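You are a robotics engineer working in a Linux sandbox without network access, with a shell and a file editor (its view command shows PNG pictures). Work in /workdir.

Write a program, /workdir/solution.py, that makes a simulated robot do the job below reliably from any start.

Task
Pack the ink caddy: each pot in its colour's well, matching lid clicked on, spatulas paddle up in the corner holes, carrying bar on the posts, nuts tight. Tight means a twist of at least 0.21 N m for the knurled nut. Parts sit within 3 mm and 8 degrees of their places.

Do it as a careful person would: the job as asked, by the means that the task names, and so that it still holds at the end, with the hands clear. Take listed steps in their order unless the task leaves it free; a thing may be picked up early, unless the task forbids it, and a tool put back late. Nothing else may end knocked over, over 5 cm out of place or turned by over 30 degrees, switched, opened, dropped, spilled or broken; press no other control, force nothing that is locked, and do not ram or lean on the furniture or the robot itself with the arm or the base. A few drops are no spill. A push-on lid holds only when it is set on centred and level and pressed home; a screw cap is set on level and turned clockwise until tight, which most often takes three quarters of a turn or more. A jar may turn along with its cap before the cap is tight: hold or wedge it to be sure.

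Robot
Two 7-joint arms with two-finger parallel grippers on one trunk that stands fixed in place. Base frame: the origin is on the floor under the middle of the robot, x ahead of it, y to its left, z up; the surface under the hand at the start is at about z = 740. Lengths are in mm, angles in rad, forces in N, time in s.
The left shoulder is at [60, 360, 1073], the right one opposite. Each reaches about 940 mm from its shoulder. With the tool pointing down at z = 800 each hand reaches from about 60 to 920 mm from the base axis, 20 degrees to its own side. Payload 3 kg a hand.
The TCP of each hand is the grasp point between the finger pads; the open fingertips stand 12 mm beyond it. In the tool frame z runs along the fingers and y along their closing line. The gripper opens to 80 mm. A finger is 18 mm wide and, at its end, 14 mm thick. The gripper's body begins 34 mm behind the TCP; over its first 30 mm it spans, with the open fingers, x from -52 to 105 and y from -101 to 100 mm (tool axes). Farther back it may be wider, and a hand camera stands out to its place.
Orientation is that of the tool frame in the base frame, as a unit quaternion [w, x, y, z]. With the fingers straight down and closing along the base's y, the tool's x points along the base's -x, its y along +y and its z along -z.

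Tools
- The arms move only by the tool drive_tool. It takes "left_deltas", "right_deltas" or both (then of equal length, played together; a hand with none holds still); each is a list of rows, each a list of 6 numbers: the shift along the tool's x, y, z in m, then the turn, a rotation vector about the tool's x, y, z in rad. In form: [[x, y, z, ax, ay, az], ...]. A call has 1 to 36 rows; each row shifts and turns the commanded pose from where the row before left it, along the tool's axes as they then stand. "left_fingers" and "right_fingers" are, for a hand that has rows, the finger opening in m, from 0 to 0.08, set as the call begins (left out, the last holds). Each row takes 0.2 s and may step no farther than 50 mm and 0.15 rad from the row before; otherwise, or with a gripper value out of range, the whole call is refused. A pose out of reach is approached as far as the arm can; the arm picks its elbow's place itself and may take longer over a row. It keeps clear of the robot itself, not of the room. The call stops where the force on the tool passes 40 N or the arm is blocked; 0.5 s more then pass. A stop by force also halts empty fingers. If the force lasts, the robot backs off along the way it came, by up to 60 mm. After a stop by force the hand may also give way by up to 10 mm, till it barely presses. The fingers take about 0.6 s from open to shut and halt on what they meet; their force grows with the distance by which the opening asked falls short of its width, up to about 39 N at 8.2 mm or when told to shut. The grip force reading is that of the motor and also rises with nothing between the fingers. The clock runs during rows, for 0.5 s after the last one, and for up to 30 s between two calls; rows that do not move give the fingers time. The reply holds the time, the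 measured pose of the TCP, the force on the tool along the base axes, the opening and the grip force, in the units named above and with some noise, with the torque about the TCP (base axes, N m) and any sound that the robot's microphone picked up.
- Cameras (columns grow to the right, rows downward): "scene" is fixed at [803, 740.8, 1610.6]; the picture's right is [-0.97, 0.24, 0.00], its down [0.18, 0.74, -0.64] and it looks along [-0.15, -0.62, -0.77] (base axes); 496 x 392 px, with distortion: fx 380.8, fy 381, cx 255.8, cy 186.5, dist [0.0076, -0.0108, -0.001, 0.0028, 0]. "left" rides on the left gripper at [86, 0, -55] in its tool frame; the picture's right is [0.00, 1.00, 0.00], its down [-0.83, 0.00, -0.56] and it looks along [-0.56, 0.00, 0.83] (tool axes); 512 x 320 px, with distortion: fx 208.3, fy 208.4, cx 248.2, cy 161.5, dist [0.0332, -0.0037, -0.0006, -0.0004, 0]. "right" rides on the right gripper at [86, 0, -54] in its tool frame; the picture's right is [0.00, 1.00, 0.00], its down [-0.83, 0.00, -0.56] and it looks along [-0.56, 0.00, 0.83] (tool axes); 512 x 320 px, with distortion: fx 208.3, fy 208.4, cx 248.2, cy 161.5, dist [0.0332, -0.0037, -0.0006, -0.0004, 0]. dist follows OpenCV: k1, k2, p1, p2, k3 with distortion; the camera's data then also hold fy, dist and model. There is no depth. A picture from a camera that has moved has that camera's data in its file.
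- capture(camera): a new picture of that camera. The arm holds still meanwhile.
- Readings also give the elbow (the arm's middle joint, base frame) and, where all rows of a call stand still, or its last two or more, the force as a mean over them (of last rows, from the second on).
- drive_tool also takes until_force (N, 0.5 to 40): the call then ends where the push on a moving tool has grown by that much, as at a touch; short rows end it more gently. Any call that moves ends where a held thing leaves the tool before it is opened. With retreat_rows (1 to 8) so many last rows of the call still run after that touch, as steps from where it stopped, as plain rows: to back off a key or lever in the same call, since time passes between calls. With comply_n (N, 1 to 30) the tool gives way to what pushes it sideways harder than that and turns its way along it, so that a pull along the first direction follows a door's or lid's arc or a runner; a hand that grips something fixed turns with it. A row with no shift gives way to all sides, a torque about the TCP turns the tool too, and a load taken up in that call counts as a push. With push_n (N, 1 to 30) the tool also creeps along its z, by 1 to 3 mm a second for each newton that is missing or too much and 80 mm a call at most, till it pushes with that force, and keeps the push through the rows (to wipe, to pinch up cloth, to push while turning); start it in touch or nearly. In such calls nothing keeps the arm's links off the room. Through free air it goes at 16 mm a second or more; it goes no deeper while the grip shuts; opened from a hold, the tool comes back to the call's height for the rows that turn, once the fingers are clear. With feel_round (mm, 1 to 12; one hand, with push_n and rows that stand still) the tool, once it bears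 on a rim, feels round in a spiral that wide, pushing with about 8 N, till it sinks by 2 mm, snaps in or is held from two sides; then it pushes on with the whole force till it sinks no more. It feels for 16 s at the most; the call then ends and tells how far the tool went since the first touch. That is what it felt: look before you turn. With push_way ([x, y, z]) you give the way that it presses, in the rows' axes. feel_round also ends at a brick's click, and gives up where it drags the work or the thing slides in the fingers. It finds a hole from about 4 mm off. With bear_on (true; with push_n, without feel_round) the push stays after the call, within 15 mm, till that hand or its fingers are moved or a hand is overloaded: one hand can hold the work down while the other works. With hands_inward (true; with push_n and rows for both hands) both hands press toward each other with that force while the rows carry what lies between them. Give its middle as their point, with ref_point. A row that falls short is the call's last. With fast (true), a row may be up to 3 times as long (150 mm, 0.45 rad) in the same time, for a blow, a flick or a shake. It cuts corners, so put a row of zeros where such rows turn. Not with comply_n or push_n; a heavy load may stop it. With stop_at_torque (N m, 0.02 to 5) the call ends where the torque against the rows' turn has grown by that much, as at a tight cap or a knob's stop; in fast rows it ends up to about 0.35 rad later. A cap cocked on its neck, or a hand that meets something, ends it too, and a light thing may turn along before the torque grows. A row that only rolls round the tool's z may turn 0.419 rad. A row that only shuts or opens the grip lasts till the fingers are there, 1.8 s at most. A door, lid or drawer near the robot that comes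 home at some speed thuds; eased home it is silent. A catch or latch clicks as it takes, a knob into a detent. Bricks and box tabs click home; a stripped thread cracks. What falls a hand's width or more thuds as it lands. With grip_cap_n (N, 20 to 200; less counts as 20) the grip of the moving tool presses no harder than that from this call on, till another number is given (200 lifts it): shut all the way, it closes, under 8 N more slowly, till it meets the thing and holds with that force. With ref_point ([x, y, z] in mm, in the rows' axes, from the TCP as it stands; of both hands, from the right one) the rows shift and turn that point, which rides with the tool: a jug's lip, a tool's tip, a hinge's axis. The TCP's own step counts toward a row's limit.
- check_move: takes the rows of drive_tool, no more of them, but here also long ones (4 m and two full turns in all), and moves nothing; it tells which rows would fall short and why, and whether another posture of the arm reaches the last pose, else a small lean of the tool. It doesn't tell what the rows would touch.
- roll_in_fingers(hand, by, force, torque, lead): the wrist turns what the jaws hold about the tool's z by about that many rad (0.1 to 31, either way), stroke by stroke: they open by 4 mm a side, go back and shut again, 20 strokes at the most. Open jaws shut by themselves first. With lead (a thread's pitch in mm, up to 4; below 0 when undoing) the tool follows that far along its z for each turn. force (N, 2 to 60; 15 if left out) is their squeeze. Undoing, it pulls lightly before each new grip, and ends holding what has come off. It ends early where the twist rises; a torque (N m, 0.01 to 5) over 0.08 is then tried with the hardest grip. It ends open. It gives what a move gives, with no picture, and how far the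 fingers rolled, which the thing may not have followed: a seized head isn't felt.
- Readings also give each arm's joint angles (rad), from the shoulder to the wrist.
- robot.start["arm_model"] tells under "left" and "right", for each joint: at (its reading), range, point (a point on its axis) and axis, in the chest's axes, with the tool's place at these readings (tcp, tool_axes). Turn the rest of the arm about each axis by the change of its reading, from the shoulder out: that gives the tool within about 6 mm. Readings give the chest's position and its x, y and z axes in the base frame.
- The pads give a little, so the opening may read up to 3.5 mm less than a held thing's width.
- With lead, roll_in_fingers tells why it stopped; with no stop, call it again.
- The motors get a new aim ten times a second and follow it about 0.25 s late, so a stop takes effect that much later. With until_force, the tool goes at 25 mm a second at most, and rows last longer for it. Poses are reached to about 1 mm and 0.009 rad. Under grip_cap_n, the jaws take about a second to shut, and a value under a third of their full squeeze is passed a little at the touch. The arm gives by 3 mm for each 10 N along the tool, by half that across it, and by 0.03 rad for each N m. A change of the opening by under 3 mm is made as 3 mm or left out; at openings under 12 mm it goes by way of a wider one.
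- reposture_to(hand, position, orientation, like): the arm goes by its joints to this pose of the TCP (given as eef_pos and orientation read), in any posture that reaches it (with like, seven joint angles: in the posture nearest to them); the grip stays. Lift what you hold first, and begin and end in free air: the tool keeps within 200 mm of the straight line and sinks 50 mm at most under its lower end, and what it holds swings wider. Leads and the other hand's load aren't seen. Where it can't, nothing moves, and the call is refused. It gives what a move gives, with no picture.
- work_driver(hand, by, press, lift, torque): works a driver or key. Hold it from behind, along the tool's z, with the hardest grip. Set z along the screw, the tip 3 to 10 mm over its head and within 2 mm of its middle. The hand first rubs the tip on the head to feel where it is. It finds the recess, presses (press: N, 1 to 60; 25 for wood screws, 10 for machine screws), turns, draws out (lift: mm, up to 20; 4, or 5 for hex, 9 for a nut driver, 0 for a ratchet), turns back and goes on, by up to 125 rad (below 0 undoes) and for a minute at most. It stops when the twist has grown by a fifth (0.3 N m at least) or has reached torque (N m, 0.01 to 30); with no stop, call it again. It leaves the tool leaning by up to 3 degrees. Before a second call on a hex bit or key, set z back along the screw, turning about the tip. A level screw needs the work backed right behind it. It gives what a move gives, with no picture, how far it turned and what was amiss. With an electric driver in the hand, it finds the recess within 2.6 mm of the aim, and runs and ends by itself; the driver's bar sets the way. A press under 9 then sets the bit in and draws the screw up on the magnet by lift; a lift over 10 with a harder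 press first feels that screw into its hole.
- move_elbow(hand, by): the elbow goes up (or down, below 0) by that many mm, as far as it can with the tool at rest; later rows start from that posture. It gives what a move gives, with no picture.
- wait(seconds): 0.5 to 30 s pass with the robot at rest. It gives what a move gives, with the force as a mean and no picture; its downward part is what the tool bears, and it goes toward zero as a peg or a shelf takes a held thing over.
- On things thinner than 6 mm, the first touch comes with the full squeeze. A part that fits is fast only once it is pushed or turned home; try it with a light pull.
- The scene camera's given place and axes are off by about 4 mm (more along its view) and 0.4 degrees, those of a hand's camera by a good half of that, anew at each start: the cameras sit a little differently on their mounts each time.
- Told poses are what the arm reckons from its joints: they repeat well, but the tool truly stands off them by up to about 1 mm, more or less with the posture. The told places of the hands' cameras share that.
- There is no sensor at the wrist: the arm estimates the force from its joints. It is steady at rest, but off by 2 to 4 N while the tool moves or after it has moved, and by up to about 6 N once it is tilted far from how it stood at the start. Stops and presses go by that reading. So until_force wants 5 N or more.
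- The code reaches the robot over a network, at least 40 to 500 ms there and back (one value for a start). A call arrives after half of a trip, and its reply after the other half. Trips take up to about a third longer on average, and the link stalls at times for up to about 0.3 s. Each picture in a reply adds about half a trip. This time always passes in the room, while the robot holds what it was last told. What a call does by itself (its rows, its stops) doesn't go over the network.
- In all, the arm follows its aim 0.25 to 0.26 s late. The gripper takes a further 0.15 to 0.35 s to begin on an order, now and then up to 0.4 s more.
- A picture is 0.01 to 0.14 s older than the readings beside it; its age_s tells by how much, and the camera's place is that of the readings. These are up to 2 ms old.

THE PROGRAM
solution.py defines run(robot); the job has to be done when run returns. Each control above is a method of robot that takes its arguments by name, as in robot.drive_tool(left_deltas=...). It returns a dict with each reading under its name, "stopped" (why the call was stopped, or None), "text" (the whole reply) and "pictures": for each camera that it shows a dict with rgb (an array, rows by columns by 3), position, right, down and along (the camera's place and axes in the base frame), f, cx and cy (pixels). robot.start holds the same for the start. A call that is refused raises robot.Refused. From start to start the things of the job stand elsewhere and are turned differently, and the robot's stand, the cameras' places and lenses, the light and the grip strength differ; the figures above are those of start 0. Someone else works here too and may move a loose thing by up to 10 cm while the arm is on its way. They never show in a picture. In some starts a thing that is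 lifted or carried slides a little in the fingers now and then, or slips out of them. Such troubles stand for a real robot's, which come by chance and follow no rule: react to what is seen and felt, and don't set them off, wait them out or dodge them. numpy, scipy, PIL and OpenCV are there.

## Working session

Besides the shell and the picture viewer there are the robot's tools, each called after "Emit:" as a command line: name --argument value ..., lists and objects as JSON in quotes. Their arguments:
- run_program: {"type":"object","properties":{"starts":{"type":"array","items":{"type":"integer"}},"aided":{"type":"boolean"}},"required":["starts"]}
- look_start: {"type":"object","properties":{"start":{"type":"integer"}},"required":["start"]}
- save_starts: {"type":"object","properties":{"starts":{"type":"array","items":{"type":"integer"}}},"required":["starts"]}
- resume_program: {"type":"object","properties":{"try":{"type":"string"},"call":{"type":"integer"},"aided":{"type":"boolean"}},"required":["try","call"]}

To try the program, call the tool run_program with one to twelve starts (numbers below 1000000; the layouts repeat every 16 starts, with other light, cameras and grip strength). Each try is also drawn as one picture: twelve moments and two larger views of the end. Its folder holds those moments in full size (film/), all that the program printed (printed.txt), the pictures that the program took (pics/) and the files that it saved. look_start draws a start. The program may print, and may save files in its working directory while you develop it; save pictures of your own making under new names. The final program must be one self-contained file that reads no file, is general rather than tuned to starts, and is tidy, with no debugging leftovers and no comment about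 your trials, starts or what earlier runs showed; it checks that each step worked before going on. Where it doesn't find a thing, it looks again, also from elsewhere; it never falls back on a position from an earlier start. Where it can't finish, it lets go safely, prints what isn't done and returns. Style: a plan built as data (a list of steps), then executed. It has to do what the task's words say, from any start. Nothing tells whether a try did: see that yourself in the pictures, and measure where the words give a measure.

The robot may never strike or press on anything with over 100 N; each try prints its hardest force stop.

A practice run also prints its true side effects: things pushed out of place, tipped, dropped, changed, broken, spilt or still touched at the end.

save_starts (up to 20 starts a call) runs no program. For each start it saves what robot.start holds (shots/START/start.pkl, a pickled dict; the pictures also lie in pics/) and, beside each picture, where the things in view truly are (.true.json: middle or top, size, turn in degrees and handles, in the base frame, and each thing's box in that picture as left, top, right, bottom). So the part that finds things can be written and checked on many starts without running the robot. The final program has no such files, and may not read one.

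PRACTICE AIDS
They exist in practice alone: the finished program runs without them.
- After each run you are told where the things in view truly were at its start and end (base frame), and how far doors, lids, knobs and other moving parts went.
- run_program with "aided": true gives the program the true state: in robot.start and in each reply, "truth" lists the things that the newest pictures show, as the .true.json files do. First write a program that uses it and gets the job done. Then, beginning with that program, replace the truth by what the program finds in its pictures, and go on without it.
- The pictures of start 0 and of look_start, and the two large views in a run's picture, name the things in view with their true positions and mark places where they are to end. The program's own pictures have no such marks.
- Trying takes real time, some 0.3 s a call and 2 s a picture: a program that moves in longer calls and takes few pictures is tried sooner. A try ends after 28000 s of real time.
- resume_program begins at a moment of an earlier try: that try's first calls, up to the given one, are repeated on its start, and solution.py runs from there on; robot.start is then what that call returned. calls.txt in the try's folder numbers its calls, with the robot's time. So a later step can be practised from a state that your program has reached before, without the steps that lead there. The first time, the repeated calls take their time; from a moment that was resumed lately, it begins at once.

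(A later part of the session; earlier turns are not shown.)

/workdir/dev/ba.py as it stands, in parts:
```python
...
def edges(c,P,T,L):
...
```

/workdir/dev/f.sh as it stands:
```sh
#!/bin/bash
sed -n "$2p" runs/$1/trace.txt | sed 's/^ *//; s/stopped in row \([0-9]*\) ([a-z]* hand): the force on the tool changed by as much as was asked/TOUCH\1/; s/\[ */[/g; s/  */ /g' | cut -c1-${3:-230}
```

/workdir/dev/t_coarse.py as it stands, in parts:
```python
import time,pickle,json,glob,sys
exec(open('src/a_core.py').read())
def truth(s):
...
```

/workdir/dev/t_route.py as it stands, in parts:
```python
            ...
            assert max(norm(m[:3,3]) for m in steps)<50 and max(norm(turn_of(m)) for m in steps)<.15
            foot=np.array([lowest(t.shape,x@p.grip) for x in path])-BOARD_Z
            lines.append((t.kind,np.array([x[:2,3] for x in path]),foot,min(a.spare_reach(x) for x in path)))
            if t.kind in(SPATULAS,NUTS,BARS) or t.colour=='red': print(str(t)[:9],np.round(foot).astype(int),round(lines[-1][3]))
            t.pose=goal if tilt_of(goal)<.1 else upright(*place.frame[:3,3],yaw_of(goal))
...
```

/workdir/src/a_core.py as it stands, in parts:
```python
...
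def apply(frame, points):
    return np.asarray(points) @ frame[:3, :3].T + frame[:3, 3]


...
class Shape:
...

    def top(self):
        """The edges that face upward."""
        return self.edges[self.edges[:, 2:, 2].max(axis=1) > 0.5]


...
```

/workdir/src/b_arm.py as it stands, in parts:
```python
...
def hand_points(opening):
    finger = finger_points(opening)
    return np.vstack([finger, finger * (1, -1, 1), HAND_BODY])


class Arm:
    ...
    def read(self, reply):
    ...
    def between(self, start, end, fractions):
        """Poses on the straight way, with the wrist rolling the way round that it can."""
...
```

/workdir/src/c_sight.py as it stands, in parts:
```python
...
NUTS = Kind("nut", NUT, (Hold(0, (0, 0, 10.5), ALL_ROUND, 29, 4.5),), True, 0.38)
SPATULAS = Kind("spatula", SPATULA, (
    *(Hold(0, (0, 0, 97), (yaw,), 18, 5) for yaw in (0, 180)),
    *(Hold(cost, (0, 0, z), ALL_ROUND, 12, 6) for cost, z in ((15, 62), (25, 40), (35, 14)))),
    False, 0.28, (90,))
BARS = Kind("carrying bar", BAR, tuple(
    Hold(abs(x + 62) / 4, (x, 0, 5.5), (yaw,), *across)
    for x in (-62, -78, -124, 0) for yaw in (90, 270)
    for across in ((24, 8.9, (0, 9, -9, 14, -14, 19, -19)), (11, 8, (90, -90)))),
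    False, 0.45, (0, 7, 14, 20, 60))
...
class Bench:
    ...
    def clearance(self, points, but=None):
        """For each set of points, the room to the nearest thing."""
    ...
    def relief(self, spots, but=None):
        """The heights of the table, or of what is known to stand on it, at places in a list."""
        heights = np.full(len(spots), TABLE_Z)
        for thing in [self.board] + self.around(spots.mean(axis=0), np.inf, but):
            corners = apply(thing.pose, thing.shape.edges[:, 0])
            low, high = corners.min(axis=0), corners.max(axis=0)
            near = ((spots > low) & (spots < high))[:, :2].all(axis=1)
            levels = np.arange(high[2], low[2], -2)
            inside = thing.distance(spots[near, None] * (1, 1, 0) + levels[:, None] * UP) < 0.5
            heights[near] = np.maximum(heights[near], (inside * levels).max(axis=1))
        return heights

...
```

Emit:
run_program --starts '[121,122,123,124,125,126,127,128,129,130]'

```text
start 121: the program ran to its end; ended at 1679 s after 791 calls; force stops 1, the hardest at 62 N; side effects: none; picture: runs/014_start121/film.png
truly, at the start (base frame, mm): red ink pot middle [747.0, 243.0, 777.0], turned -117.0 degrees; yellow ink pot middle [568.0, 223.0, 777.0], turned -55.0 degrees; blue ink pot middle [671.0, 320.0, 777.0], turned -90.0 degrees; green ink pot middle [774.0, 319.0, 777.0], turned -157.0 degrees; black ink pot middle [671.0, 235.0, 777.0], turned -90.0 degrees; pink ink pot middle [553.0, 332.0, 777.0], turned 66.0 degrees; pot spatula middle [616.0, 405.0, 810.0], turned -90.0 degrees; pot spatula middle [691.0, 405.0, 810.0], turned -90.0 degrees; pot spatula middle [616.0, -390.0, 810.0], turned -90.0 degrees; pot spatula middle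 [691.0, -390.0, 810.0], turned -90.0 degrees; carrying bar middle [833.0, 10.0, 765.0], turned -90.0 degrees; red lid middle [532.0, -258.0, 758.0], turned -99.0 degrees; yellow lid middle [825.0, -307.0, 758.0], turned -65.0 degrees; blue lid middle [534.0, -169.0, 758.0], turned 167.0 degrees; green lid middle [671.0, -215.0, 758.0], turned -90.0 degrees; black lid middle [671.0, -303.0, 758.0], turned -90.0 degrees
truly, at the end (base frame, mm): red ink pot middle [589.0, 184.0, 783.0], turned -154.0 degrees; yellow ink pot middle [628.0, 122.0, 783.0], turned -62.0 degrees; blue ink pot middle [668.0, 59.0, 783.0], turned -137.0 degrees; green ink pot middle [521.0, 141.0, 783.0], turned -174.0 degrees; black ink pot middle [561.0, 78.0, 783.0], turned -107.0 degrees; pink ink pot middle [601.0, 16.0, 783.0], turned 49.0 degrees; pot spatula middle [493.0, 181.0, 782.0], turned -84.0 degrees; pot spatula middle [570.0, 245.0, 816.0], turned -58.0 degrees; pot spatula middle [615.0, -43.0, 816.0], turned -46.0 degrees; pot spatula middle [717.0, 17.0, 816.0], turned 10.0 degrees; carrying bar middle [592.0, 97.0, 849.0], turned 123.0 degrees; red lid middle [589.0, 184.0, 806.0], turned -176.0 degrees; yellow lid middle [628.0, 122.0, 806.0], turned -19.0 degrees; blue lid middle [668.0, 59.0, 806.0], turned 171.0 degrees; green lid middle [521.0, 141.0, 806.0], turned -34.0 degrees; black lid middle [561.0, 78.0, 806.0], turned -54.0 degrees
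failed spatula
failed nut
Not done: nut, spatula
real 2020 cpu 217 troubles 41

start 122: the program ran to its end; ended at 5037 s after 2309 calls; force stops 2, the hardest at 45 N; side effects: ic lid red on the floor; picture: runs/014_start122/film.png
truly, at the start (base frame, mm): red ink pot middle [868.0, 402.0, 777.0], turned 67.0 degrees; yellow ink pot middle [607.0, 327.0, 777.0], turned -83.0 degrees; blue ink pot middle [721.0, 470.0, 777.0], turned -90.0 degrees; green ink pot middle [811.0, 470.0, 777.0], turned -90.0 degrees; black ink pot middle [703.0, 400.0, 777.0], turned 135.0 degrees; pink ink pot middle [594.0, 474.0, 777.0], turned 75.0 degrees; pot spatula middle [666.0, 555.0, 810.0], turned -90.0 degrees; pot spatula middle [741.0, 555.0, 810.0], turned -90.0 degrees; pot spatula middle [666.0, -240.0, 810.0], turned -90.0 degrees; pot spatula middle [741.0, -240.0, 810.0], turned -90.0 degrees; carrying bar middle [883.0, 160.0, 765.0], turned -90.0 degrees; red lid middle [615.0, -143.0, 758.0], turned -33.0 degrees; yellow lid middle [811.0, -153.0, 758.0], turned -90.0 degrees; blue lid middle [606.0, -43.0, 758.0], turned -139.0 degrees; green lid middle [721.0, -65.0, 758.0], turned -90.0 degrees; black lid middle [721.0, -153.0, 758.0], turned -90.0 degrees
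truly, at the end (base frame, mm): red ink pot middle [368.0, 309.0, 764.0], turned 115.0 degrees; yellow ink pot middle [391.0, 366.0, 764.0], turned -93.0 degrees; blue ink pot middle [680.0, 40.0, 777.0], turned -149.0 degrees; green ink pot middle [471.0, 115.0, 765.0], turned -90.0 degrees; black ink pot middle [416.0, 211.0, 765.0], turned 82.0 degrees; pink ink pot middle [500.0, -51.0, 765.0], turned -19.0 degrees; pot spatula middle [707.0, -220.0, 758.0], turned 21.0 degrees; pot spatula middle [705.0, 440.0, 758.0], turned -44.0 degrees; pot spatula middle [620.0, -41.0, 758.0], turned 62.0 degrees; pot spatula middle [666.0, -13.0, 758.0], turned -162.0 degrees; carrying bar middle [410.0, -98.0, 745.0], turned -90.0 degrees; yellow lid middle [809.0, -151.0, 758.0], turned -90.0 degrees; blue lid middle [716.0, -49.0, 758.0], turned -121.0 degrees; green lid middle [501.0, -157.0, 746.0], turned -57.0 degrees; black lid middle [720.0, -151.0, 758.0], turned -90.0 degrees; pink lid middle [620.0, -140.0, 758.0], turned -120.0 degrees
failed blue pot
failed pink pot
the yellow pot is not found
failed black pot
failed red pot
failed green pot
failed green lid
failed red lid
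the red lid is not found
failed pink lid
failed blue lid
the spatula is not found
failed spatula
failed spatula
failed spatula
failed carrying bar
failed nut
failed nut
Not done: red pot, blue pot, green pot, black pot, pink pot, yellow lid, blue lid, green lid, black lid, pink lid, carrying bar, nut, nut, spatula, spatula, spatula
real 5182 cpu 1080 troubles 154

start 123: the program ran to its end; ended at 1104 s after 595 calls; force stops 0; side effects: ic nut1 on the floor; ic base is still touched; picture: runs/014_start123/film.png
truly, at the start (base frame, mm): red ink pot middle [801.0, 351.0, 777.0], turned -159.0 degrees; yellow ink pot middle [572.0, 284.0, 777.0], turned 100.0 degrees; blue ink pot middle [693.0, 406.0, 777.0], turned 39.0 degrees; green ink pot middle [778.0, 433.0, 777.0], turned 164.0 degrees; black ink pot middle [671.0, 335.0, 777.0], turned -90.0 degrees; pink ink pot middle [549.0, 406.0, 777.0], turned 130.0 degrees; pot spatula middle [616.0, 505.0, 810.0], turned -90.0 degrees; pot spatula middle [691.0, 505.0, 810.0], turned -90.0 degrees; pot spatula middle [616.0, -290.0, 810.0], turned -90.0 degrees; pot spatula middle [691.0, -290.0, 810.0], turned -90.0 degrees; carrying bar middle [833.0, 110.0, 765.0], turned -90.0 degrees; red lid middle [581.0, -203.0, 758.0], turned -90.0 degrees; yellow lid middle [804.0, -216.0, 758.0], turned 120.0 degrees; blue lid middle [557.0, -93.0, 758.0], turned 126.0 degrees; green lid middle [671.0, -115.0, 758.0], turned -90.0 degrees; black lid middle [661.0, -213.0, 758.0], turned 149.0 degrees
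truly, at the end (base frame, mm): red ink pot middle [295.0, 178.0, 778.0], turned -144.0 degrees; yellow ink pot middle [571.0, 154.0, 777.0], turned 81.0 degrees; blue ink pot middle [631.0, 33.0, 777.0], turned -2.0 degrees; green ink pot middle [437.0, 320.0, 765.0], turned 123.0 degrees; black ink pot middle [361.0, 335.0, 765.0], turned -100.0 degrees; pink ink pot middle [361.0, -116.0, 765.0], turned 70.0 degrees; pot spatula middle [312.0, 119.0, 783.0], turned -132.0 degrees; pot spatula middle [425.0, 291.0, 746.0], turned 84.0 degrees; pot spatula middle [294.0, -10.0, 770.0], turned 2.0 degrees; pot spatula middle [595.0, -132.0, 758.0], turned 50.0 degrees; carrying bar middle [295.0, 105.0, 776.0], turned -65.0 degrees; red lid middle [581.0, -203.0, 758.0], turned -90.0 degrees; yellow lid middle [547.0, 39.0, 758.0], turned 140.0 degrees; blue lid middle [575.0, -26.0, 758.0], turned 102.0 degrees; green lid middle [671.0, -115.0, 758.0], turned -90.0 degrees; black lid middle [425.0, 211.0, 746.0], turned -132.0 degrees
the caddy is not found
the caddy is not found
the caddy is not found
the caddy is not found
the caddy is not found
the caddy is not found
the caddy is not found
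the nut is not found
the caddy is not found
the caddy is not found
the caddy is not found
the caddy is not found
the caddy is not found
the caddy is not found
the caddy is not found
the caddy is not found
Not done: yellow pot, blue pot, green pot, black pot, pink pot, red lid, green lid, black lid
real 1810 cpu 126 troubles 72

start 124: the program ran to its end; ended at 1041 s after 495 calls; force stops 2, the hardest at 78 N; side effects: ic pot green on the floor; picture: runs/014_start124/film.png
truly, at the start (base frame, mm): red ink pot middle [721.0, 333.0, 777.0], turned -86.0 degrees; yellow ink pot middle [506.0, 325.0, 777.0], turned 3.0 degrees; blue ink pot middle [728.0, 413.0, 777.0], turned -54.0 degrees; green ink pot middle [499.0, 246.0, 777.0], turned -61.0 degrees; black ink pot middle [617.0, 364.0, 777.0], turned -120.0 degrees; pink ink pot middle [531.0, 420.0, 777.0], turned -90.0 degrees; pot spatula middle [566.0, 505.0, 810.0], turned -90.0 degrees; pot spatula middle [641.0, 505.0, 810.0], turned -90.0 degrees; pot spatula middle [566.0, -290.0, 810.0], turned -90.0 degrees; pot spatula middle [641.0, -290.0, 810.0], turned -90.0 degrees; carrying bar middle [783.0, 110.0, 765.0], turned -90.0 degrees; red lid middle [484.0, -199.0, 758.0], turned -56.0 degrees; yellow lid middle [711.0, -203.0, 758.0], turned -90.0 degrees; blue lid middle [531.0, -115.0, 758.0], turned -90.0 degrees; green lid middle [621.0, -115.0, 758.0], turned -90.0 degrees; black lid middle [621.0, -203.0, 758.0], turned -90.0 degrees
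truly, at the end (base frame, mm): red ink pot middle [700.0, 10.0, 777.0], turned -70.0 degrees; yellow ink pot middle [526.0, -89.0, 777.0], turned -5.0 degrees; blue ink pot middle [401.0, -144.0, 765.0], turned -42.0 degrees; black ink pot middle [516.0, -19.0, 777.0], turned -130.0 degrees; pink ink pot middle [396.0, 333.0, 765.0], turned -113.0 degrees; pot spatula middle [660.0, 528.0, 758.0], turned 10.0 degrees; pot spatula middle [723.0, 167.0, 758.0], turned -179.0 degrees; pot spatula middle [635.0, -384.0, 751.0], turned -152.0 degrees; pot spatula middle [641.0, -290.0, 810.0], turned -91.0 degrees; carrying bar middle [312.0, 111.0, 776.0], turned -90.0 degrees; red lid middle [484.0, -199.0, 758.0], turned -56.0 degrees; yellow lid middle [711.0, -203.0, 758.0], turned -90.0 degrees; blue lid middle [533.0, -139.0, 758.0], turned -94.0 degrees; green lid middle [621.0, -115.0, 758.0], turned -90.0 degrees; black lid middle [621.0, -203.0, 758.0], turned -90.0 degrees; pink lid middle [701.0, -133.0, 758.0], turned 90.0 degrees
the caddy is not found
the caddy is not found
the caddy is not found
the caddy is not found
the caddy is not found
the caddy is not found
the green pot is not found
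the caddy is not found
the caddy is not found
the caddy is not found
the caddy is not found
the caddy is not found
the caddy is not found
the caddy is not found
Not done: blue pot, pink pot, red lid, yellow lid, blue lid, green lid, black lid, pink lid, nut
real 1257 cpu 164 troubles 62

start 125: the program ran to its end; ended at 1554 s after 660 calls; force stops 1, the hardest at 40 N; side effects: none; picture: runs/014_start125/film.png
truly, at the start (base frame, mm): red ink pot middle [751.0, 289.0, 777.0], turned 56.0 degrees; yellow ink pot middle [568.0, 349.0, 777.0], turned 61.0 degrees; blue ink pot middle [685.0, 388.0, 777.0], turned -69.0 degrees; green ink pot middle [803.0, 375.0, 777.0], turned 109.0 degrees; black ink pot middle [671.0, 285.0, 777.0], turned -90.0 degrees; pink ink pot middle [537.0, 206.0, 777.0], turned 155.0 degrees; pot spatula middle [616.0, 455.0, 810.0], turned -90.0 degrees; pot spatula middle [691.0, 455.0, 810.0], turned -90.0 degrees; pot spatula middle [616.0, -340.0, 810.0], turned -90.0 degrees; pot spatula middle [691.0, -340.0, 810.0], turned -90.0 degrees; carrying bar middle [833.0, 60.0, 765.0], turned -90.0 degrees; red lid middle [554.0, -260.0, 758.0], turned 156.0 degrees; yellow lid middle [761.0, -253.0, 758.0], turned -90.0 degrees; blue lid middle [547.0, -173.0, 758.0], turned 95.0 degrees; green lid middle [671.0, -165.0, 758.0], turned -90.0 degrees; black lid middle [671.0, -253.0, 758.0], turned -90.0 degrees
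truly, at the end (base frame, mm): red ink pot middle [595.0, 196.0, 783.0], turned -18.0 degrees; yellow ink pot middle [628.0, 128.0, 783.0], turned 27.0 degrees; blue ink pot middle [660.0, 62.0, 783.0], turned -104.0 degrees; green ink pot middle [524.0, 160.0, 783.0], turned 95.0 degrees; black ink pot middle [556.0, 93.0, 783.0], turned -114.0 degrees; pink ink pot middle [588.0, 26.0, 783.0], turned -48.0 degrees; pot spatula middle [472.0, 204.0, 816.0], turned -64.0 degrees; pot spatula middle [584.0, 258.0, 816.0], turned 119.0 degrees; pot spatula middle [591.0, -41.0, 816.0], turned -64.0 degrees; pot spatula middle [703.0, 14.0, 816.0], turned -64.0 degrees; carrying bar middle [588.0, 109.0, 849.0], turned -64.0 degrees; red lid middle [595.0, 196.0, 806.0], turned 146.0 degrees; yellow lid middle [628.0, 128.0, 806.0], turned -50.0 degrees; blue lid middle [660.0, 62.0, 806.0], turned 105.0 degrees; green lid middle [524.0, 160.0, 806.0], turned -59.0 degrees; black lid middle [556.0, 93.0, 806.0], turned -70.0 degrees
The caddy is packed.
real 1928 cpu 148 troubles 22

start 126: the program ran to its end; ended at 1505 s after 695 calls; force stops 1, the hardest at 52 N; side effects: ic nut1 on the floor; picture: runs/014_start126/film.png
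truly, at the start (base frame, mm): red ink pot middle [761.0, 385.0, 777.0], turned -90.0 degrees; yellow ink pot middle [549.0, 319.0, 777.0], turned 154.0 degrees; blue ink pot middle [671.0, 470.0, 777.0], turned -90.0 degrees; green ink pot middle [744.0, 485.0, 777.0], turned 138.0 degrees; black ink pot middle [649.0, 398.0, 777.0], turned 20.0 degrees; pink ink pot middle [543.0, 443.0, 777.0], turned -179.0 degrees; pot spatula middle [616.0, 555.0, 810.0], turned -90.0 degrees; pot spatula middle [691.0, 555.0, 810.0], turned -90.0 degrees; pot spatula middle [616.0, -240.0, 810.0], turned -90.0 degrees; pot spatula middle [691.0, -240.0, 810.0], turned -90.0 degrees; carrying bar middle [833.0, 160.0, 765.0], turned -90.0 degrees; red lid middle [531.0, -132.0, 758.0], turned -93.0 degrees; yellow lid middle [765.0, -165.0, 758.0], turned 108.0 degrees; blue lid middle [559.0, -27.0, 758.0], turned -132.0 degrees; green lid middle [671.0, -65.0, 758.0], turned -90.0 degrees; black lid middle [671.0, -153.0, 758.0], turned -90.0 degrees
truly, at the end (base frame, mm): red ink pot middle [630.0, 159.0, 777.0], turned -120.0 degrees; yellow ink pot middle [689.0, 84.0, 777.0], turned -34.0 degrees; blue ink pot middle [557.0, 283.0, 777.0], turned -108.0 degrees; green ink pot middle [598.0, 71.0, 777.0], turned 98.0 degrees; black ink pot middle [710.0, -172.0, 777.0], turned -85.0 degrees; pink ink pot middle [543.0, 443.0, 777.0], turned -179.0 degrees; pot spatula middle [615.0, 555.0, 810.0], turned -72.0 degrees; pot spatula middle [698.0, 557.0, 776.0], turned -78.0 degrees; pot spatula middle [618.0, -231.0, 828.0], turned -117.0 degrees; pot spatula middle [729.0, -299.0, 798.0], turned -99.0 degrees; carrying bar middle [378.0, 161.0, 776.0], turned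 -88.0 degrees; red lid middle [572.0, 220.0, 758.0], turned -62.0 degrees; yellow lid middle [775.0, -170.0, 758.0], turned 98.0 degrees; blue lid middle [559.0, -27.0, 758.0], turned -132.0 degrees; green lid middle [741.0, -128.0, 758.0], turned -52.0 degrees; black lid middle [669.0, -202.0, 758.0], turned -119.0 degrees
the caddy is not found
the nut is not found
the caddy is not found
the caddy is not found
the caddy is not found
the caddy is not found
the caddy is not found
the caddy is not found
the green lid is not found
the caddy is not found
the caddy is not found
the caddy is not found
the caddy is not found
the caddy is not found
the caddy is not found
Not done: red pot, yellow pot, green pot, pink pot, red lid, yellow lid, blue lid, black lid, pink lid, spatula
real 1490 cpu 198 troubles 57

start 127: the program ran to its end; ended at 2599 s after 1116 calls; force stops 4, the hardest at 58 N; side effects: none; picture: runs/014_start127/film.png
truly, at the start (base frame, mm): red ink pot middle [481.0, 163.0, 777.0], turned -24.0 degrees; yellow ink pot middle [481.0, 280.0, 777.0], turned -34.0 degrees; blue ink pot middle [653.0, 362.0, 777.0], turned -159.0 degrees; green ink pot middle [759.0, 366.0, 777.0], turned 176.0 degrees; black ink pot middle [580.0, 292.0, 777.0], turned 11.0 degrees; pink ink pot middle [531.0, 370.0, 777.0], turned -90.0 degrees; pot spatula middle [566.0, 455.0, 810.0], turned -90.0 degrees; pot spatula middle [641.0, 455.0, 810.0], turned -90.0 degrees; pot spatula middle [566.0, -340.0, 810.0], turned -90.0 degrees; pot spatula middle [641.0, -340.0, 810.0], turned -90.0 degrees; carrying bar middle [783.0, 60.0, 765.0], turned -90.0 degrees; red lid middle [531.0, -253.0, 758.0], turned -90.0 degrees; yellow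 lid middle [691.0, -166.0, 758.0], turned -8.0 degrees; blue lid middle [748.0, -265.0, 758.0], turned 103.0 degrees; green lid middle [578.0, -152.0, 758.0], turned 118.0 degrees; black lid middle [608.0, -251.0, 758.0], turned 10.0 degrees
truly, at the end (base frame, mm): red ink pot middle [608.0, -28.0, 783.0], turned -20.0 degrees; yellow ink pot middle [554.0, -76.0, 783.0], turned -52.0 degrees; green ink pot middle [555.0, 31.0, 783.0], turned 159.0 degrees; black ink pot middle [500.0, -19.0, 783.0], turned -6.0 degrees; pink ink pot middle [446.0, -69.0, 783.0], turned 24.0 degrees; pot spatula middle [582.0, 92.0, 816.0], turned -138.0 degrees; pot spatula middle [666.0, 1.0, 816.0], turned 27.0 degrees; pot spatula middle [383.0, -92.0, 816.0], turned -136.0 degrees; pot spatula middle [475.0, -184.0, 816.0], turned 55.0 degrees; carrying bar middle [525.0, -46.0, 849.0], turned -137.0 degrees; red lid middle [608.0, -28.0, 806.0], turned 122.0 degrees; yellow lid middle [554.0, -76.0, 806.0], turned 109.0 degrees; blue lid middle [499.0, -128.0, 806.0], turned -167.0 degrees; green lid middle [555.0, -21.0, 782.0], turned -152.0 degrees; black lid middle [500.0, -19.0, 806.0], turned 58.0 degrees; pink lid middle [446.0, -69.0, 806.0], turned -75.0 degrees
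failed green lid
failed nut
Not done: green lid, nut
real 3009 cpu 279 troubles 62

start 128: the program ran to its end; ended at 2008 s after 770 calls; force stops 0; side effects: none; picture: runs/014_start128/film.png
truly, at the start (base frame, mm): red ink pot middle [811.0, 335.0, 777.0], turned -90.0 degrees; yellow ink pot middle [631.0, 335.0, 777.0], turned -90.0 degrees; blue ink pot middle [756.0, 405.0, 777.0], turned -40.0 degrees; green ink pot middle [874.0, 408.0, 777.0], turned -54.0 degrees; black ink pot middle [721.0, 335.0, 777.0], turned -90.0 degrees; pink ink pot middle [616.0, 424.0, 777.0], turned -11.0 degrees; pot spatula middle [666.0, 505.0, 810.0], turned -90.0 degrees; pot spatula middle [741.0, 505.0, 810.0], turned -90.0 degrees; pot spatula middle [666.0, -290.0, 810.0], turned -90.0 degrees; pot spatula middle [741.0, -290.0, 810.0], turned -90.0 degrees; carrying bar middle [883.0, 110.0, 765.0], turned -90.0 degrees; red lid middle [631.0, -203.0, 758.0], turned -90.0 degrees; yellow lid middle [866.0, -203.0, 758.0], turned 85.0 degrees; blue lid middle [594.0, -125.0, 758.0], turned -149.0 degrees; green lid middle [721.0, -115.0, 758.0], turned -90.0 degrees; black lid middle [721.0, -203.0, 758.0], turned -90.0 degrees
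truly, at the end (base frame, mm): red ink pot middle [799.0, 188.0, 783.0], turned -100.0 degrees; yellow ink pot middle [801.0, 113.0, 783.0], turned -108.0 degrees; blue ink pot middle [804.0, 39.0, 783.0], turned -79.0 degrees; green ink pot middle [719.0, 184.0, 783.0], turned -41.0 degrees; black ink pot middle [721.0, 111.0, 783.0], turned -108.0 degrees; pink ink pot middle [724.0, 36.0, 783.0], turned -40.0 degrees; pot spatula middle [691.0, 246.0, 816.0], turned -88.0 degrees; pot spatula middle [815.0, 250.0, 816.0], turned -88.0 degrees; pot spatula middle [699.0, -27.0, 816.0], turned 104.0 degrees; pot spatula middle [824.0, -22.0, 816.0], turned 144.0 degrees; carrying bar middle [893.0, 110.0, 765.0], turned -91.0 degrees; red lid middle [799.0, 188.0, 806.0], turned -58.0 degrees; yellow lid middle [801.0, 113.0, 806.0], turned 166.0 degrees; blue lid middle [804.0, 39.0, 806.0], turned -77.0 degrees; green lid middle [719.0, 184.0, 806.0], turned -74.0 degrees; black lid middle [721.0, 111.0, 806.0], turned 3.0 degrees
failed carrying bar
failed carrying bar
Not done: carrying bar
real 2299 cpu 159 troubles 40

start 129: the program ran to its end; ended at 1722 s after 710 calls; force stops 1, the hardest at 48 N; side effects: none; picture: runs/014_start129/film.png
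truly, at the start (base frame, mm): red ink pot middle [557.0, 210.0, 777.0], turned -78.0 degrees; yellow ink pot middle [581.0, 335.0, 777.0], turned -90.0 degrees; blue ink pot middle [826.0, 401.0, 777.0], turned 106.0 degrees; green ink pot middle [741.0, 416.0, 777.0], turned -5.0 degrees; black ink pot middle [648.0, 314.0, 777.0], turned -2.0 degrees; pink ink pot middle [584.0, 409.0, 777.0], turned 11.0 degrees; pot spatula middle [616.0, 505.0, 810.0], turned -90.0 degrees; pot spatula middle [691.0, 505.0, 810.0], turned -90.0 degrees; pot spatula middle [616.0, -290.0, 810.0], turned -90.0 degrees; pot spatula middle [691.0, -290.0, 810.0], turned -90.0 degrees; carrying bar middle [833.0, 110.0, 765.0], turned -90.0 degrees; red lid middle [558.0, -197.0, 758.0], turned -173.0 degrees; yellow lid middle [761.0, -203.0, 758.0], turned -90.0 degrees; blue lid middle [581.0, -115.0, 758.0], turned -90.0 degrees; green lid middle [671.0, -115.0, 758.0], turned -90.0 degrees; black lid middle [671.0, -203.0, 758.0], turned -90.0 degrees
truly, at the end (base frame, mm): red ink pot middle [270.0, 202.0, 764.0], turned -18.0 degrees; yellow ink pot middle [498.0, 412.0, 765.0], turned -152.0 degrees; blue ink pot middle [633.0, 125.0, 777.0], turned 66.0 degrees; green ink pot middle [446.0, 421.0, 765.0], turned -42.0 degrees; black ink pot middle [588.0, 215.0, 777.0], turned -40.0 degrees; pink ink pot middle [583.0, 409.0, 777.0], turned 11.0 degrees; pot spatula middle [471.0, 540.0, 750.0], turned 105.0 degrees; pot spatula middle [736.0, 528.0, 758.0], turned -162.0 degrees; pot spatula middle [494.0, -146.0, 751.0], turned -130.0 degrees; pot spatula middle [585.0, 30.0, 758.0], turned -124.0 degrees; carrying bar middle [321.0, 255.0, 779.0], turned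 -61.0 degrees; red lid middle [511.0, 144.0, 754.0], turned -141.0 degrees; yellow lid middle [761.0, -202.0, 758.0], turned -90.0 degrees; blue lid middle [708.0, 64.0, 758.0], turned -100.0 degrees; green lid middle [671.0, -114.0, 758.0], turned -90.0 degrees; black lid middle [671.0, -202.0, 758.0], turned -90.0 degrees
the caddy is not found
the caddy is not found
the yellow pot is not found
the caddy is not found
the caddy is not found
the caddy is not found
the caddy is not found
the caddy is not found
the caddy is not found
the caddy is not found
the caddy is not found
the caddy is not found
the nut is not found
the caddy is not found
Not done: red pot, blue pot, pink pot, yellow lid, blue lid, green lid, black lid, pink lid
real 1654 cpu 226 troubles 61

start 130: the program ran to its end; ended at 2752 s after 969 calls; force stops 0; side effects: none; picture: runs/014_start130/film.png
truly, at the start (base frame, mm): red ink pot middle [811.0, 285.0, 777.0], turned -90.0 degrees; yellow ink pot middle [603.0, 226.0, 777.0], turned 162.0 degrees; blue ink pot middle [699.0, 360.0, 777.0], turned -91.0 degrees; green ink pot middle [811.0, 370.0, 777.0], turned -90.0 degrees; black ink pot middle [721.0, 285.0, 777.0], turned -90.0 degrees; pink ink pot middle [594.0, 293.0, 777.0], turned -92.0 degrees; pot spatula middle [666.0, 455.0, 810.0], turned -90.0 degrees; pot spatula middle [741.0, 455.0, 810.0], turned -90.0 degrees; pot spatula middle [666.0, -340.0, 810.0], turned -90.0 degrees; pot spatula middle [741.0, -340.0, 810.0], turned -90.0 degrees; carrying bar middle [883.0, 60.0, 765.0], turned -90.0 degrees; red lid middle [631.0, -253.0, 758.0], turned -90.0 degrees; yellow lid middle [861.0, -259.0, 758.0], turned 4.0 degrees; blue lid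 middle [649.0, -171.0, 758.0], turned 100.0 degrees; green lid middle [721.0, -165.0, 758.0], turned -90.0 degrees; black lid middle [721.0, -253.0, 758.0], turned -90.0 degrees
truly, at the end (base frame, mm): red ink pot middle [785.0, 136.0, 783.0], turned -119.0 degrees; yellow ink pot middle [788.0, 62.0, 783.0], turned 155.0 degrees; blue ink pot middle [792.0, -11.0, 783.0], turned -149.0 degrees; green ink pot middle [706.0, 132.0, 783.0], turned -107.0 degrees; black ink pot middle [709.0, 60.0, 783.0], turned -106.0 degrees; pink ink pot middle [712.0, -14.0, 783.0], turned -109.0 degrees; pot spatula middle [676.0, 194.0, 816.0], turned -87.0 degrees; pot spatula middle [770.0, 230.0, 776.0], turned -38.0 degrees; pot spatula middle [688.0, -78.0, 816.0], turned -84.0 degrees; pot spatula middle [812.0, -73.0, 816.0], turned -86.0 degrees; carrying bar middle [877.0, 60.0, 765.0], turned -96.0 degrees; red lid middle [785.0, 136.0, 806.0], turned 2.0 degrees; yellow lid middle [788.0, 62.0, 806.0], turned -40.0 degrees; blue lid middle [792.0, -11.0, 806.0], turned -34.0 degrees; green lid middle [706.0, 132.0, 806.0], turned -68.0 degrees; black lid middle [709.0, 60.0, 806.0], turned -68.0 degrees
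failed carrying bar
the spatula is not found
failed carrying bar
Not done: carrying bar
real 2940 cpu 397 troubles 50
```

```bash
cd /workdir && for s in 121 124 128; do echo "== $s"; n=$(grep -n '^== lay_aside' runs/014_start$s/trace.txt | head -1 | cut -d: -f1); dev/f.sh 014_start$s $n,$((n+22)) 170 | grep -v "measure\|capture"; done
```

```text
== 121
== lay_aside carrying bar [833.1 11.0 760.1 y0.0 t0.0]
hunt []
hunted []
== seat carrying bar [833.1 11.0 760.1 y0.0 t0.0]
hunt []
hunted []
#31 t76 l n19 [815.2 72.9 910.6 y-90.3 t14.0] F[1.1, -0.8, 0.9] o44.9 fingers=0.045 
#32 t80 l n9 [815.6 72.9 837.5 y-89.8 t14.1] F[1.0, -0.4, 1.0] o44.9 force=12 
pick carrying bar left cost 11.8 (-62, 0, 5.5) (270, 0, 14) [830.9 71.8 774.1 y-90.0 t14.0]
#34 t81 l n1 [818.8 72.5 823.5 y-90.2 t13.4] F[0.7, -1.5, 0.1] o33.1 fingers=0.033 
#35 t84 l n13 [830.9 72.3 773.6 y-89.7 t14.4] F[1.6, -1.2, 1.5] o33.1 force=7 
#36 t85 l n1 [830.9 72.3 774.0 y-89.8 t14.4] F[2.0, -1.1, 1.9] o24.6 n=60 fingers=0 
set_down [391.2 100.8 740.0 y0.1 t0.0]
#37 t86 l n3 [830.8 72.8 808.9 y-89.8 t14.2] F[0.9, 0.4, 1.5] o24.6 
#38 t89 l n10 [586.2 123.1 830.8 y-89.8 t6.5] F[4.2, -0.4, 0.3] o10.5 
#39 t90 l n3 [513.1 138.8 831.1 y-90.0 t4.5] F[1.2, 0.0, -0.7] o28.5 fingers=0.028 
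!! INDUCED DROP
!! TROUBLE the left arm was stopped: the held thing left the tool
recover
#40 t91 l n1 [513.4 138.6 831.1 y-90.0 t4.4] F[1.5, 0.3, -0.5] o28.5 
!! LOST carrying bar [513.2 76.1 817.0 y-0.2 t10.0]
== 124
== lay_aside carrying bar [783.2 110.1 759.7 y-0.1 t0.1]
hunt []
hunted []
== seat carrying bar [783.2 110.1 759.7 y-0.1 t0.1]
hunt []
hunted []
#31 t75 l n20 [783.5 172.0 911.1 y-90.3 t0.1] F[-0.6, 1.4, -0.5] o45.0 fingers=0.045 
#32 t78 l n9 [782.6 172.0 839.3 y-90.2 t0.1] F[1.1, -1.9, 0.8] o45.0 force=12 
pick carrying bar left cost 3.0 (-62, 0, 5.5) (270, 0, 0) [782.6 171.8 774.2 y-90.3 t0.0]
#34 t80 l n1 [782.5 171.4 824.5 y-90.2 t0.2] F[0.8, -1.9, -0.1] o33.0 fingers=0.033 
#35 t83 l n13 [782.3 171.3 774.0 y-90.2 t0.4] F[0.1, 0.3, 1.4] o33.0 force=7 
#36 t84 l n1 [782.3 171.3 773.9 y-90.2 t0.4] F[-0.1, 0.4, 1.5] o23.0 n=60 fingers=0 
set_down [310.5 110.5 740.0 y-0.0 t0.0]
#37 t85 l n3 [782.2 171.5 805.2 y-90.2 t0.4] F[1.7, 0.1, -0.7] o23.0 
#38 t88 l n19 [583.0 171.2 853.9 y-89.4 t1.9] F[1.2, 0.5, -0.2] o24.5 stopped in row 10 (left hand): the force on the tool passed its limit at 51 N (the readings are from
!! TROUBLE the left arm was stopped: stopped in row 10 (left hand): the force on the tool passed its limit at 51 N (the readings are from after the stop); the commanded p
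recover
#39 t89 l n1 [583.8 171.2 853.9 y-89.4 t1.8] F[1.2, 0.6, -0.6] o24.5 
set_down [310.5 110.5 740.0 y-0.0 t0.0]
#40 t90 l n1 [583.9 171.2 853.9 y-89.4 t1.8] F[1.1, 0.6, -0.6] o24.5 
#41 t93 l n11 [311.7 171.9 781.8 y-89.7 t0.2] F[11.0, -0.5, -1.6] o11.0 heard: thud
== 128
== lay_aside carrying bar [882.2 109.4 759.9 y-0.1 t0.0]
hunt []
hunted []
== seat carrying bar [882.2 109.4 759.9 y-0.1 t0.0]
hunt []
hunted []
#31 t86 l n21 [865.7 171.5 912.1 y-92.0 t21.1] F[1.8, -1.1, -0.5] o45.0 fingers=0.045 
#32 t90 l n9 [863.8 170.2 837.6 y-92.0 t21.2] F[2.5, -0.6, -1.3] o45.0 force=12 
pick carrying bar left cost 24.0 (-62, 0, 5.5) (270, -16, 14) [880.4 171.6 775.3 y-92.1 t21.3]
#34 t92 l n1 [868.5 171.8 823.6 y-92.0 t21.4] F[0.9, -0.2, -0.7] o33.0 fingers=0.033 
#35 t95 l n13 [880.0 171.2 775.2 y-92.5 t21.3] F[1.9, 0.6, -1.1] o33.0 force=7 
#36 t97 l n1 [880.4 171.2 775.9 y-92.5 t21.4] F[2.0, 0.7, 1.4] o23.1 n=60 fingers=0 
set_down [485.3 109.4 740.0 y-0.0 t0.0]
#37 t98 l n1 [880.0 171.7 784.0 y-92.5 t21.3] F[1.5, -0.3, -0.5] o23.1 
#38 t100 l n3 [880.4 171.1 810.0 y-92.5 t21.3] F[2.5, 0.0, -0.7] o28.2 fingers=0.028 
!! INDUCED DROP
!! TROUBLE the left arm was stopped: the held thing left the tool
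recover
#39 t101 l n1 [880.3 171.0 810.0 y-92.5 t21.3] F[2.5, 0.1, -0.7] o28.2 
!! LOST carrying bar [882.2 109.4 793.7 y-0.2 t0.0]
#40 t102 l n1 [880.4 171.1 810.0 y-92.5 t21.3] F[2.4, 0.0, -0.8] o33.1 fingers=0.0332 
```

```bash
cd /workdir && python3 - <<'E'
def sub(f,a,b):
    s=open(f).read(); assert s.count(a)==1,(f,s.count(a),a); open(f,'w').write(s.replace(a,b))
sub('src/a_core.py','''    def top(self):''','''    def corners(self):
        """The corners of boxes round the solids."""
        return [centre + half * signs for centre, half, _ in self.solids for signs in product((-1, 1), repeat=3)]

    def top(self):''')
sub('src/c_sight.py','            corners = apply(thing.pose, thing.shape.edges[:, 0])\n            low','            corners = apply(thing.pose, thing.shape.corners())\n            low')
sub('dev/t_route.py',"            foot=np.array(","""            dense=[a.between(x,y,[f])[0] for x,y in zip(path[1:-2],path[2:-1]) for f in (0,.25,.5,.75)]
            load=np.vstack([apply(p.grip,t.shape.edges[:,0]),hand_points(p.width)]); room=b.clearance(np.array([apply(x,load) for x in dense]),t).min()
            if room<11: print('TIGHT',t,room)
            foot=np.array(""")
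sub('dev/t_route.py',"if t.kind in(SPATULAS,NUTS,BARS) or t.colour=='red'","if t.kind in(BARS,)")
E
(timeout 500 python3 dev/t_route.py 0 3 5 8 | cut -c1-170 > /tmp/a.txt) & for s in 128 130; do echo "== $s"; dev/tr.sh 014_start$s | head -14; done; grep -n "pinned carrying\|pick carrying\|measure carrying" runs/014_start128/trace.txt runs/014_start130/trace.txt | cut -c14-170 | head -24; wait; cat /tmp/a.txt
```

```text
== 128
=== 014_start128
57:== seat carrying bar [882.2 109.4 759.9 y-0.1 t0.0]
71:!! INDUCED DROP
72:!! TROUBLE the left arm was stopped: the held thing left the tool
75:!! LOST carrying bar [882.2 109.4 793.7 y-0.2 t0.0]
100:== seat carrying bar [893.5 110.0 759.6 y179.2 t0.7]
103:!! TROUBLE the carrying bar cannot be gripped where it is
115:== seat carrying bar [893.5 110.0 759.6 y179.2 t0.7]
118:!! TROUBLE the carrying bar cannot be gripped where it is
130:== seat carrying bar [893.5 110.0 759.6 y179.2 t0.7]
133:!! TROUBLE the carrying bar cannot be gripped where it is
142:!! FAILED carrying bar
172:== seat pink pot [615.2 423.7 752.2 y0.0 t0.0]
179:!! LOST pink pot [615.2 423.7 752.2 y0.0 t0.0]
== 130
=== 014_start130
59:== seat carrying bar [882.8 59.9 759.9 y0.1 t0.1]
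69:!! TROUBLE the hand met something above the carrying bar
81:== seat carrying bar [883.3 59.3 759.9 y0.0 t0.0]
95:!! INDUCED DROP
96:!! TROUBLE the left arm was stopped: the held thing left the tool
99:!! LOST carrying bar [884.6 58.7 831.8 y-0.0 t0.1]
124:== seat carrying bar [877.9 58.7 759.6 y174.0 t0.8]
127:!! TROUBLE the carrying bar cannot be gripped where it is
139:== seat carrying bar [877.9 58.7 759.6 y174.0 t0.8]
142:!! TROUBLE the carrying bar cannot be gripped where it is
151:!! FAILED carrying bar
180:== seat blue pot [698.7 359.8 752.4 y0.0 t0.0]
198:!! INDUCED DROP
t128/trace.txt:63:  measure carrying bar [882.7 109.6 759.9 y-0.2 t0.1] d[ 0.5  0.2 -0. ] s0.60 n133
t128/trace.txt:64:  pick carrying bar left cost 24.0 (-62, 0, 5.5) (270, -16, 14) [880.4 171.6 775.3 y-92.1 t21.3]
t128/trace.txt:98:  pinned carrying bar [893.5 110.0 759.6 y179.2 t0.7] 0.73/t1 0.73/t1 0.53/t1
t128/trace.txt:319:  measure carrying bar [892.7 109.6 759.7 y179.4 t0.7] d[-0.7 -0.4  0.1] s0.69 n288
t130/trace.txt:65:  measure carrying bar [883.3 59.3 759.9 y0.0 t0.0] d[ 0.4 -0.6 -0.1] s0.59 n164
t130/trace.txt:66:  pick carrying bar left cost 41.2 (-124, 0, 5.5) (270, -8, 14) [881.0 183.3 774.5 y-91.0 t16.1]
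t130/trace.txt:87:  measure carrying bar [883.3 59.0 759.8 y-0.0 t0.1] d[ 0.  -0.3 -0.1] s0.58 n165
t130/trace.txt:88:  pick carrying bar left cost 30.9 (-124, 0, 5.5) (270, -8, 14) [881.0 183.0 774.4 y-91.0 t16.1]
t130/trace.txt:122:  pinned carrying bar [877.9 58.7 759.6 y174.0 t0.8] 0.71/t1 0.71/t1 0.55/t1 0.55/t1 0.67/t1
t130/trace.txt:295:  measure carrying bar [877.0 58.9 759.6 y174.0 t0.8] d[-0.9  0.2 -0. ] s0.71 n162
t130/trace.txt:420:  measure carrying bar [877.2 58.9 759.7 y174.0 t0.8] d[0.2 0.  0.1] s0.68 n295
t130/trace.txt:1110:  measure carrying bar [876.9 59.0 759.7 y174.0 t0.9] d[-0.3  0.1  0.1] s0.67 n290
t130/trace.txt:1133:  measure carrying bar [876.9 58.9 759.7 y174.0 t0.9] d[ 0.  -0.1 -0.1] s0.72 n318
t130/trace.txt:1157:  measure carrying bar [878.0 58.1 759.7 y174.1 t0.9] d[ 1.1 -0.9 -0. ] s0.69 n121
t130/trace.txt:1305:  measure carrying bar [877.2 58.6 759.6 y173.9 t0.8] d[-0.8  0.6 -0.1] s0.73 n166
carrying  [  8  43  46  68  98 128 129 129 129  99  68  39  39  22  25  25  25  21  15  15  15   0] 1
carrying  [-12  15  15  15  23  25  25  28  47  77 107 137 137 137 137 129 126] 83
0 min spare 1.456660216349519 30.77305507659912
carrying  [  8  39  39  69  99 129 129 129 129  99  69  64  64  64  64  64  34  28  15  15  15   0] 47
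TIGHT black lid 9.088998812768533
TIGHT yellow lid 10.745440357618818
carrying  [-12  15  15  15  28  33  33  33  47  77 107 137 137 137 137 129 126] 179
3 min spare 9.363888506242574 36.795504570007324
carrying  [  8  39  39  69  99 129 129 129 129  99  69  64  64  64  64  64  34  28  15  15  15   0] 47
carrying  [-12  15  15  15  28  33  33  33  47  77 107 137 137 137 137 129 126] 179
5 min spare 9.245018642733953 35.04247498512268
carrying  [  8  39  39  69  99 129 129 129 129  99  69  64  64  64  64  64  34  23  15  15  15   0] 33
carrying  [-12  15  15  15  23  25  25  28  47  77 107 137 137 137 137 129 126] 162
8 min spare 19.695303662390984 29.250089645385742
```

```bash
cd /workdir && dev/f.sh 014_start130 62,94 200 | grep -v "capture"; WHY=1 timeout 400 python3 dev/t_lying.py 128:$(grep -m1 -o "rummage carrying bar #[0-9]*" runs/014_start128/trace.txt | cut -d# -f2):bar 130:$(grep -m1 -o "rummage carrying bar #[0-9]*" runs/014_start130/trace.txt | cut -d# -f2):bar
```

```text
#31 t90 l n20 [864.4 183.4 910.5 y-91.1 t16.0] F[-0.8, -0.3, -0.6] o45.0 fingers=0.045 
#32 t94 l n9 [865.2 183.5 838.6 y-91.0 t16.1] F[2.3, -1.1, 0.4] o45.0 force=12 
measure carrying bar [883.3 59.3 759.9 y0.0 t0.0] d[0.4 -0.6 -0.1] s0.59 n164
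pick carrying bar left cost 41.2 (-124, 0, 5.5) (270, -8, 14) [881.0 183.3 774.5 y-91.0 t16.1]
#34 t97 l n1 [868.3 184.3 823.9 y-91.2 t15.3] F[4.3, -0.3, 4.8] o33.0 fingers=0.033 
#35 t98 l n13 [868.4 184.3 820.9 y-91.2 t15.4] F[1.8, -0.9, -0.3] o33.0 force=7 TOUCH3
!! TROUBLE the hand met something above the carrying bar
recover
#36 t99 l n1 [868.6 183.9 822.2 y-91.0 t16.0] F[3.2, -0.8, 1.0] o33.0 
#37 t101 l n1 [868.5 183.6 822.1 y-91.1 t16.0] F[3.2, 0.3, 1.1] o38.1 fingers=0.038 
#38 t102 l n3 [857.7 183.0 859.8 y-90.9 t16.4] F[0.9, 0.2, -0.6] o38.1 
#39 t104 l n3 [858.4 183.9 912.6 y-90.9 t16.4] F[0.2, 0.5, -0.8] o38.1 
#40 t107 l n10 [720.5 73.3 975.7 y-23.3 t3.3] F[0.0, 0.3, -0.2] o80.0 fingers=0.08 
caddy True [749.2 60.4 752.0 y0.6 t0.0] s0.76 n863
== lay_aside carrying bar [883.3 59.3 759.9 y0.0 t0.0]
hunt []
hunted []
== seat carrying bar [883.3 59.3 759.9 y0.0 t0.0]
hunt []
hunted []
#42 t111 l n10 [865.8 182.7 912.5 y-91.1 t16.2] F[-0.8, -0.3, 0.5] o45.0 fingers=0.045 
#43 t115 l n9 [865.1 183.7 837.5 y-90.8 t16.2] F[-0.7, -0.4, 0.6] o45.0 force=12 
measure carrying bar [883.3 59.0 759.8 y-0.0 t0.1] d[0. -0.3 -0.1] s0.58 n165
pick carrying bar left cost 30.9 (-124, 0, 5.5) (270, -8, 14) [881.0 183.0 774.4 y-91.0 t16.1]
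#45 t118 l n1 [868.2 183.8 822.8 y-90.9 t15.9] F[0.4, 1.2, -1.3] o33.0 fingers=0.033 
#46 t121 l n13 [880.5 183.9 775.1 y-91.0 t16.0] F[-0.5, 0.1, -0.2] o33.0 force=7 
#47 t123 l n1 [880.9 184.4 776.6 y-90.9 t16.0] F[-0.7, 0.9, 2.2] o23.0 n=60 fingers=0 
set_down [410.5 -27.9 740.0 y-0.0 t0.0]
#48 t125 l n4 [879.5 184.0 845.6 y-91.0 t16.0] F[1.5, -0.5, -0.6] o23.0 
#49 t126 l n2 [881.2 184.1 848.4 y-90.9 t16.0] F[0.7, 0.2, -1.1] o28.2 fingers=0.028 
128 46 [893 110 759.8 t1] carc l49(-124(-8, 14) y-92 l17 z775>y-91 l16 z858) 0s
     ((-62, 0, 5.5), 24) way(90, -24, 19) lean31 room 2.3 (fingers 8.5) gap 0.9 self 16.3 spare 6
     ((-78, 0, 5.5), 24) way(90, 0, 19) lean20 room 2.5 (fingers 2.5) gap 1.0 self 34.6 spare 3
     ((-124, 0, 5.5), 24) way(90, -16, 14) lean22 room 5.4 (fingers 10.5) gap 2.3 self 31.7 spare 1
     ((0, 0, 5.5), 24) way(90, -24, 19) lean31 room -1.7 (fingers 8.2) gap 0.8 self 4.9 spare -6
     places 8
130 57 [878 59 759.5 t1] carc l197(-124(0, 19) y-96 l20 z774>y-89 l19 z858) 0s
     ((-62, 0, 5.5), 24) way(90, -24, 19) lean31 room 2.1 (fingers 5.9) gap 0.6 self 16.3 spare 0
     ((-78, 0, 5.5), 24) way(90, 0, 19) lean20 room 0.9 (fingers 2.5) gap 0.6 self 34.6 spare -1
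     ((-124, 0, 5.5), 24) way(90, 0, 19) lean20 room 0.3 (fingers 9.9) gap 0.8 self 34.6 spare 5
     ((0, 0, 5.5), 24) way(90, -24, 19) lean31 room -4.9 (fingers 1.5) gap 0.4 self 4.9 spare -9
     places 8
```

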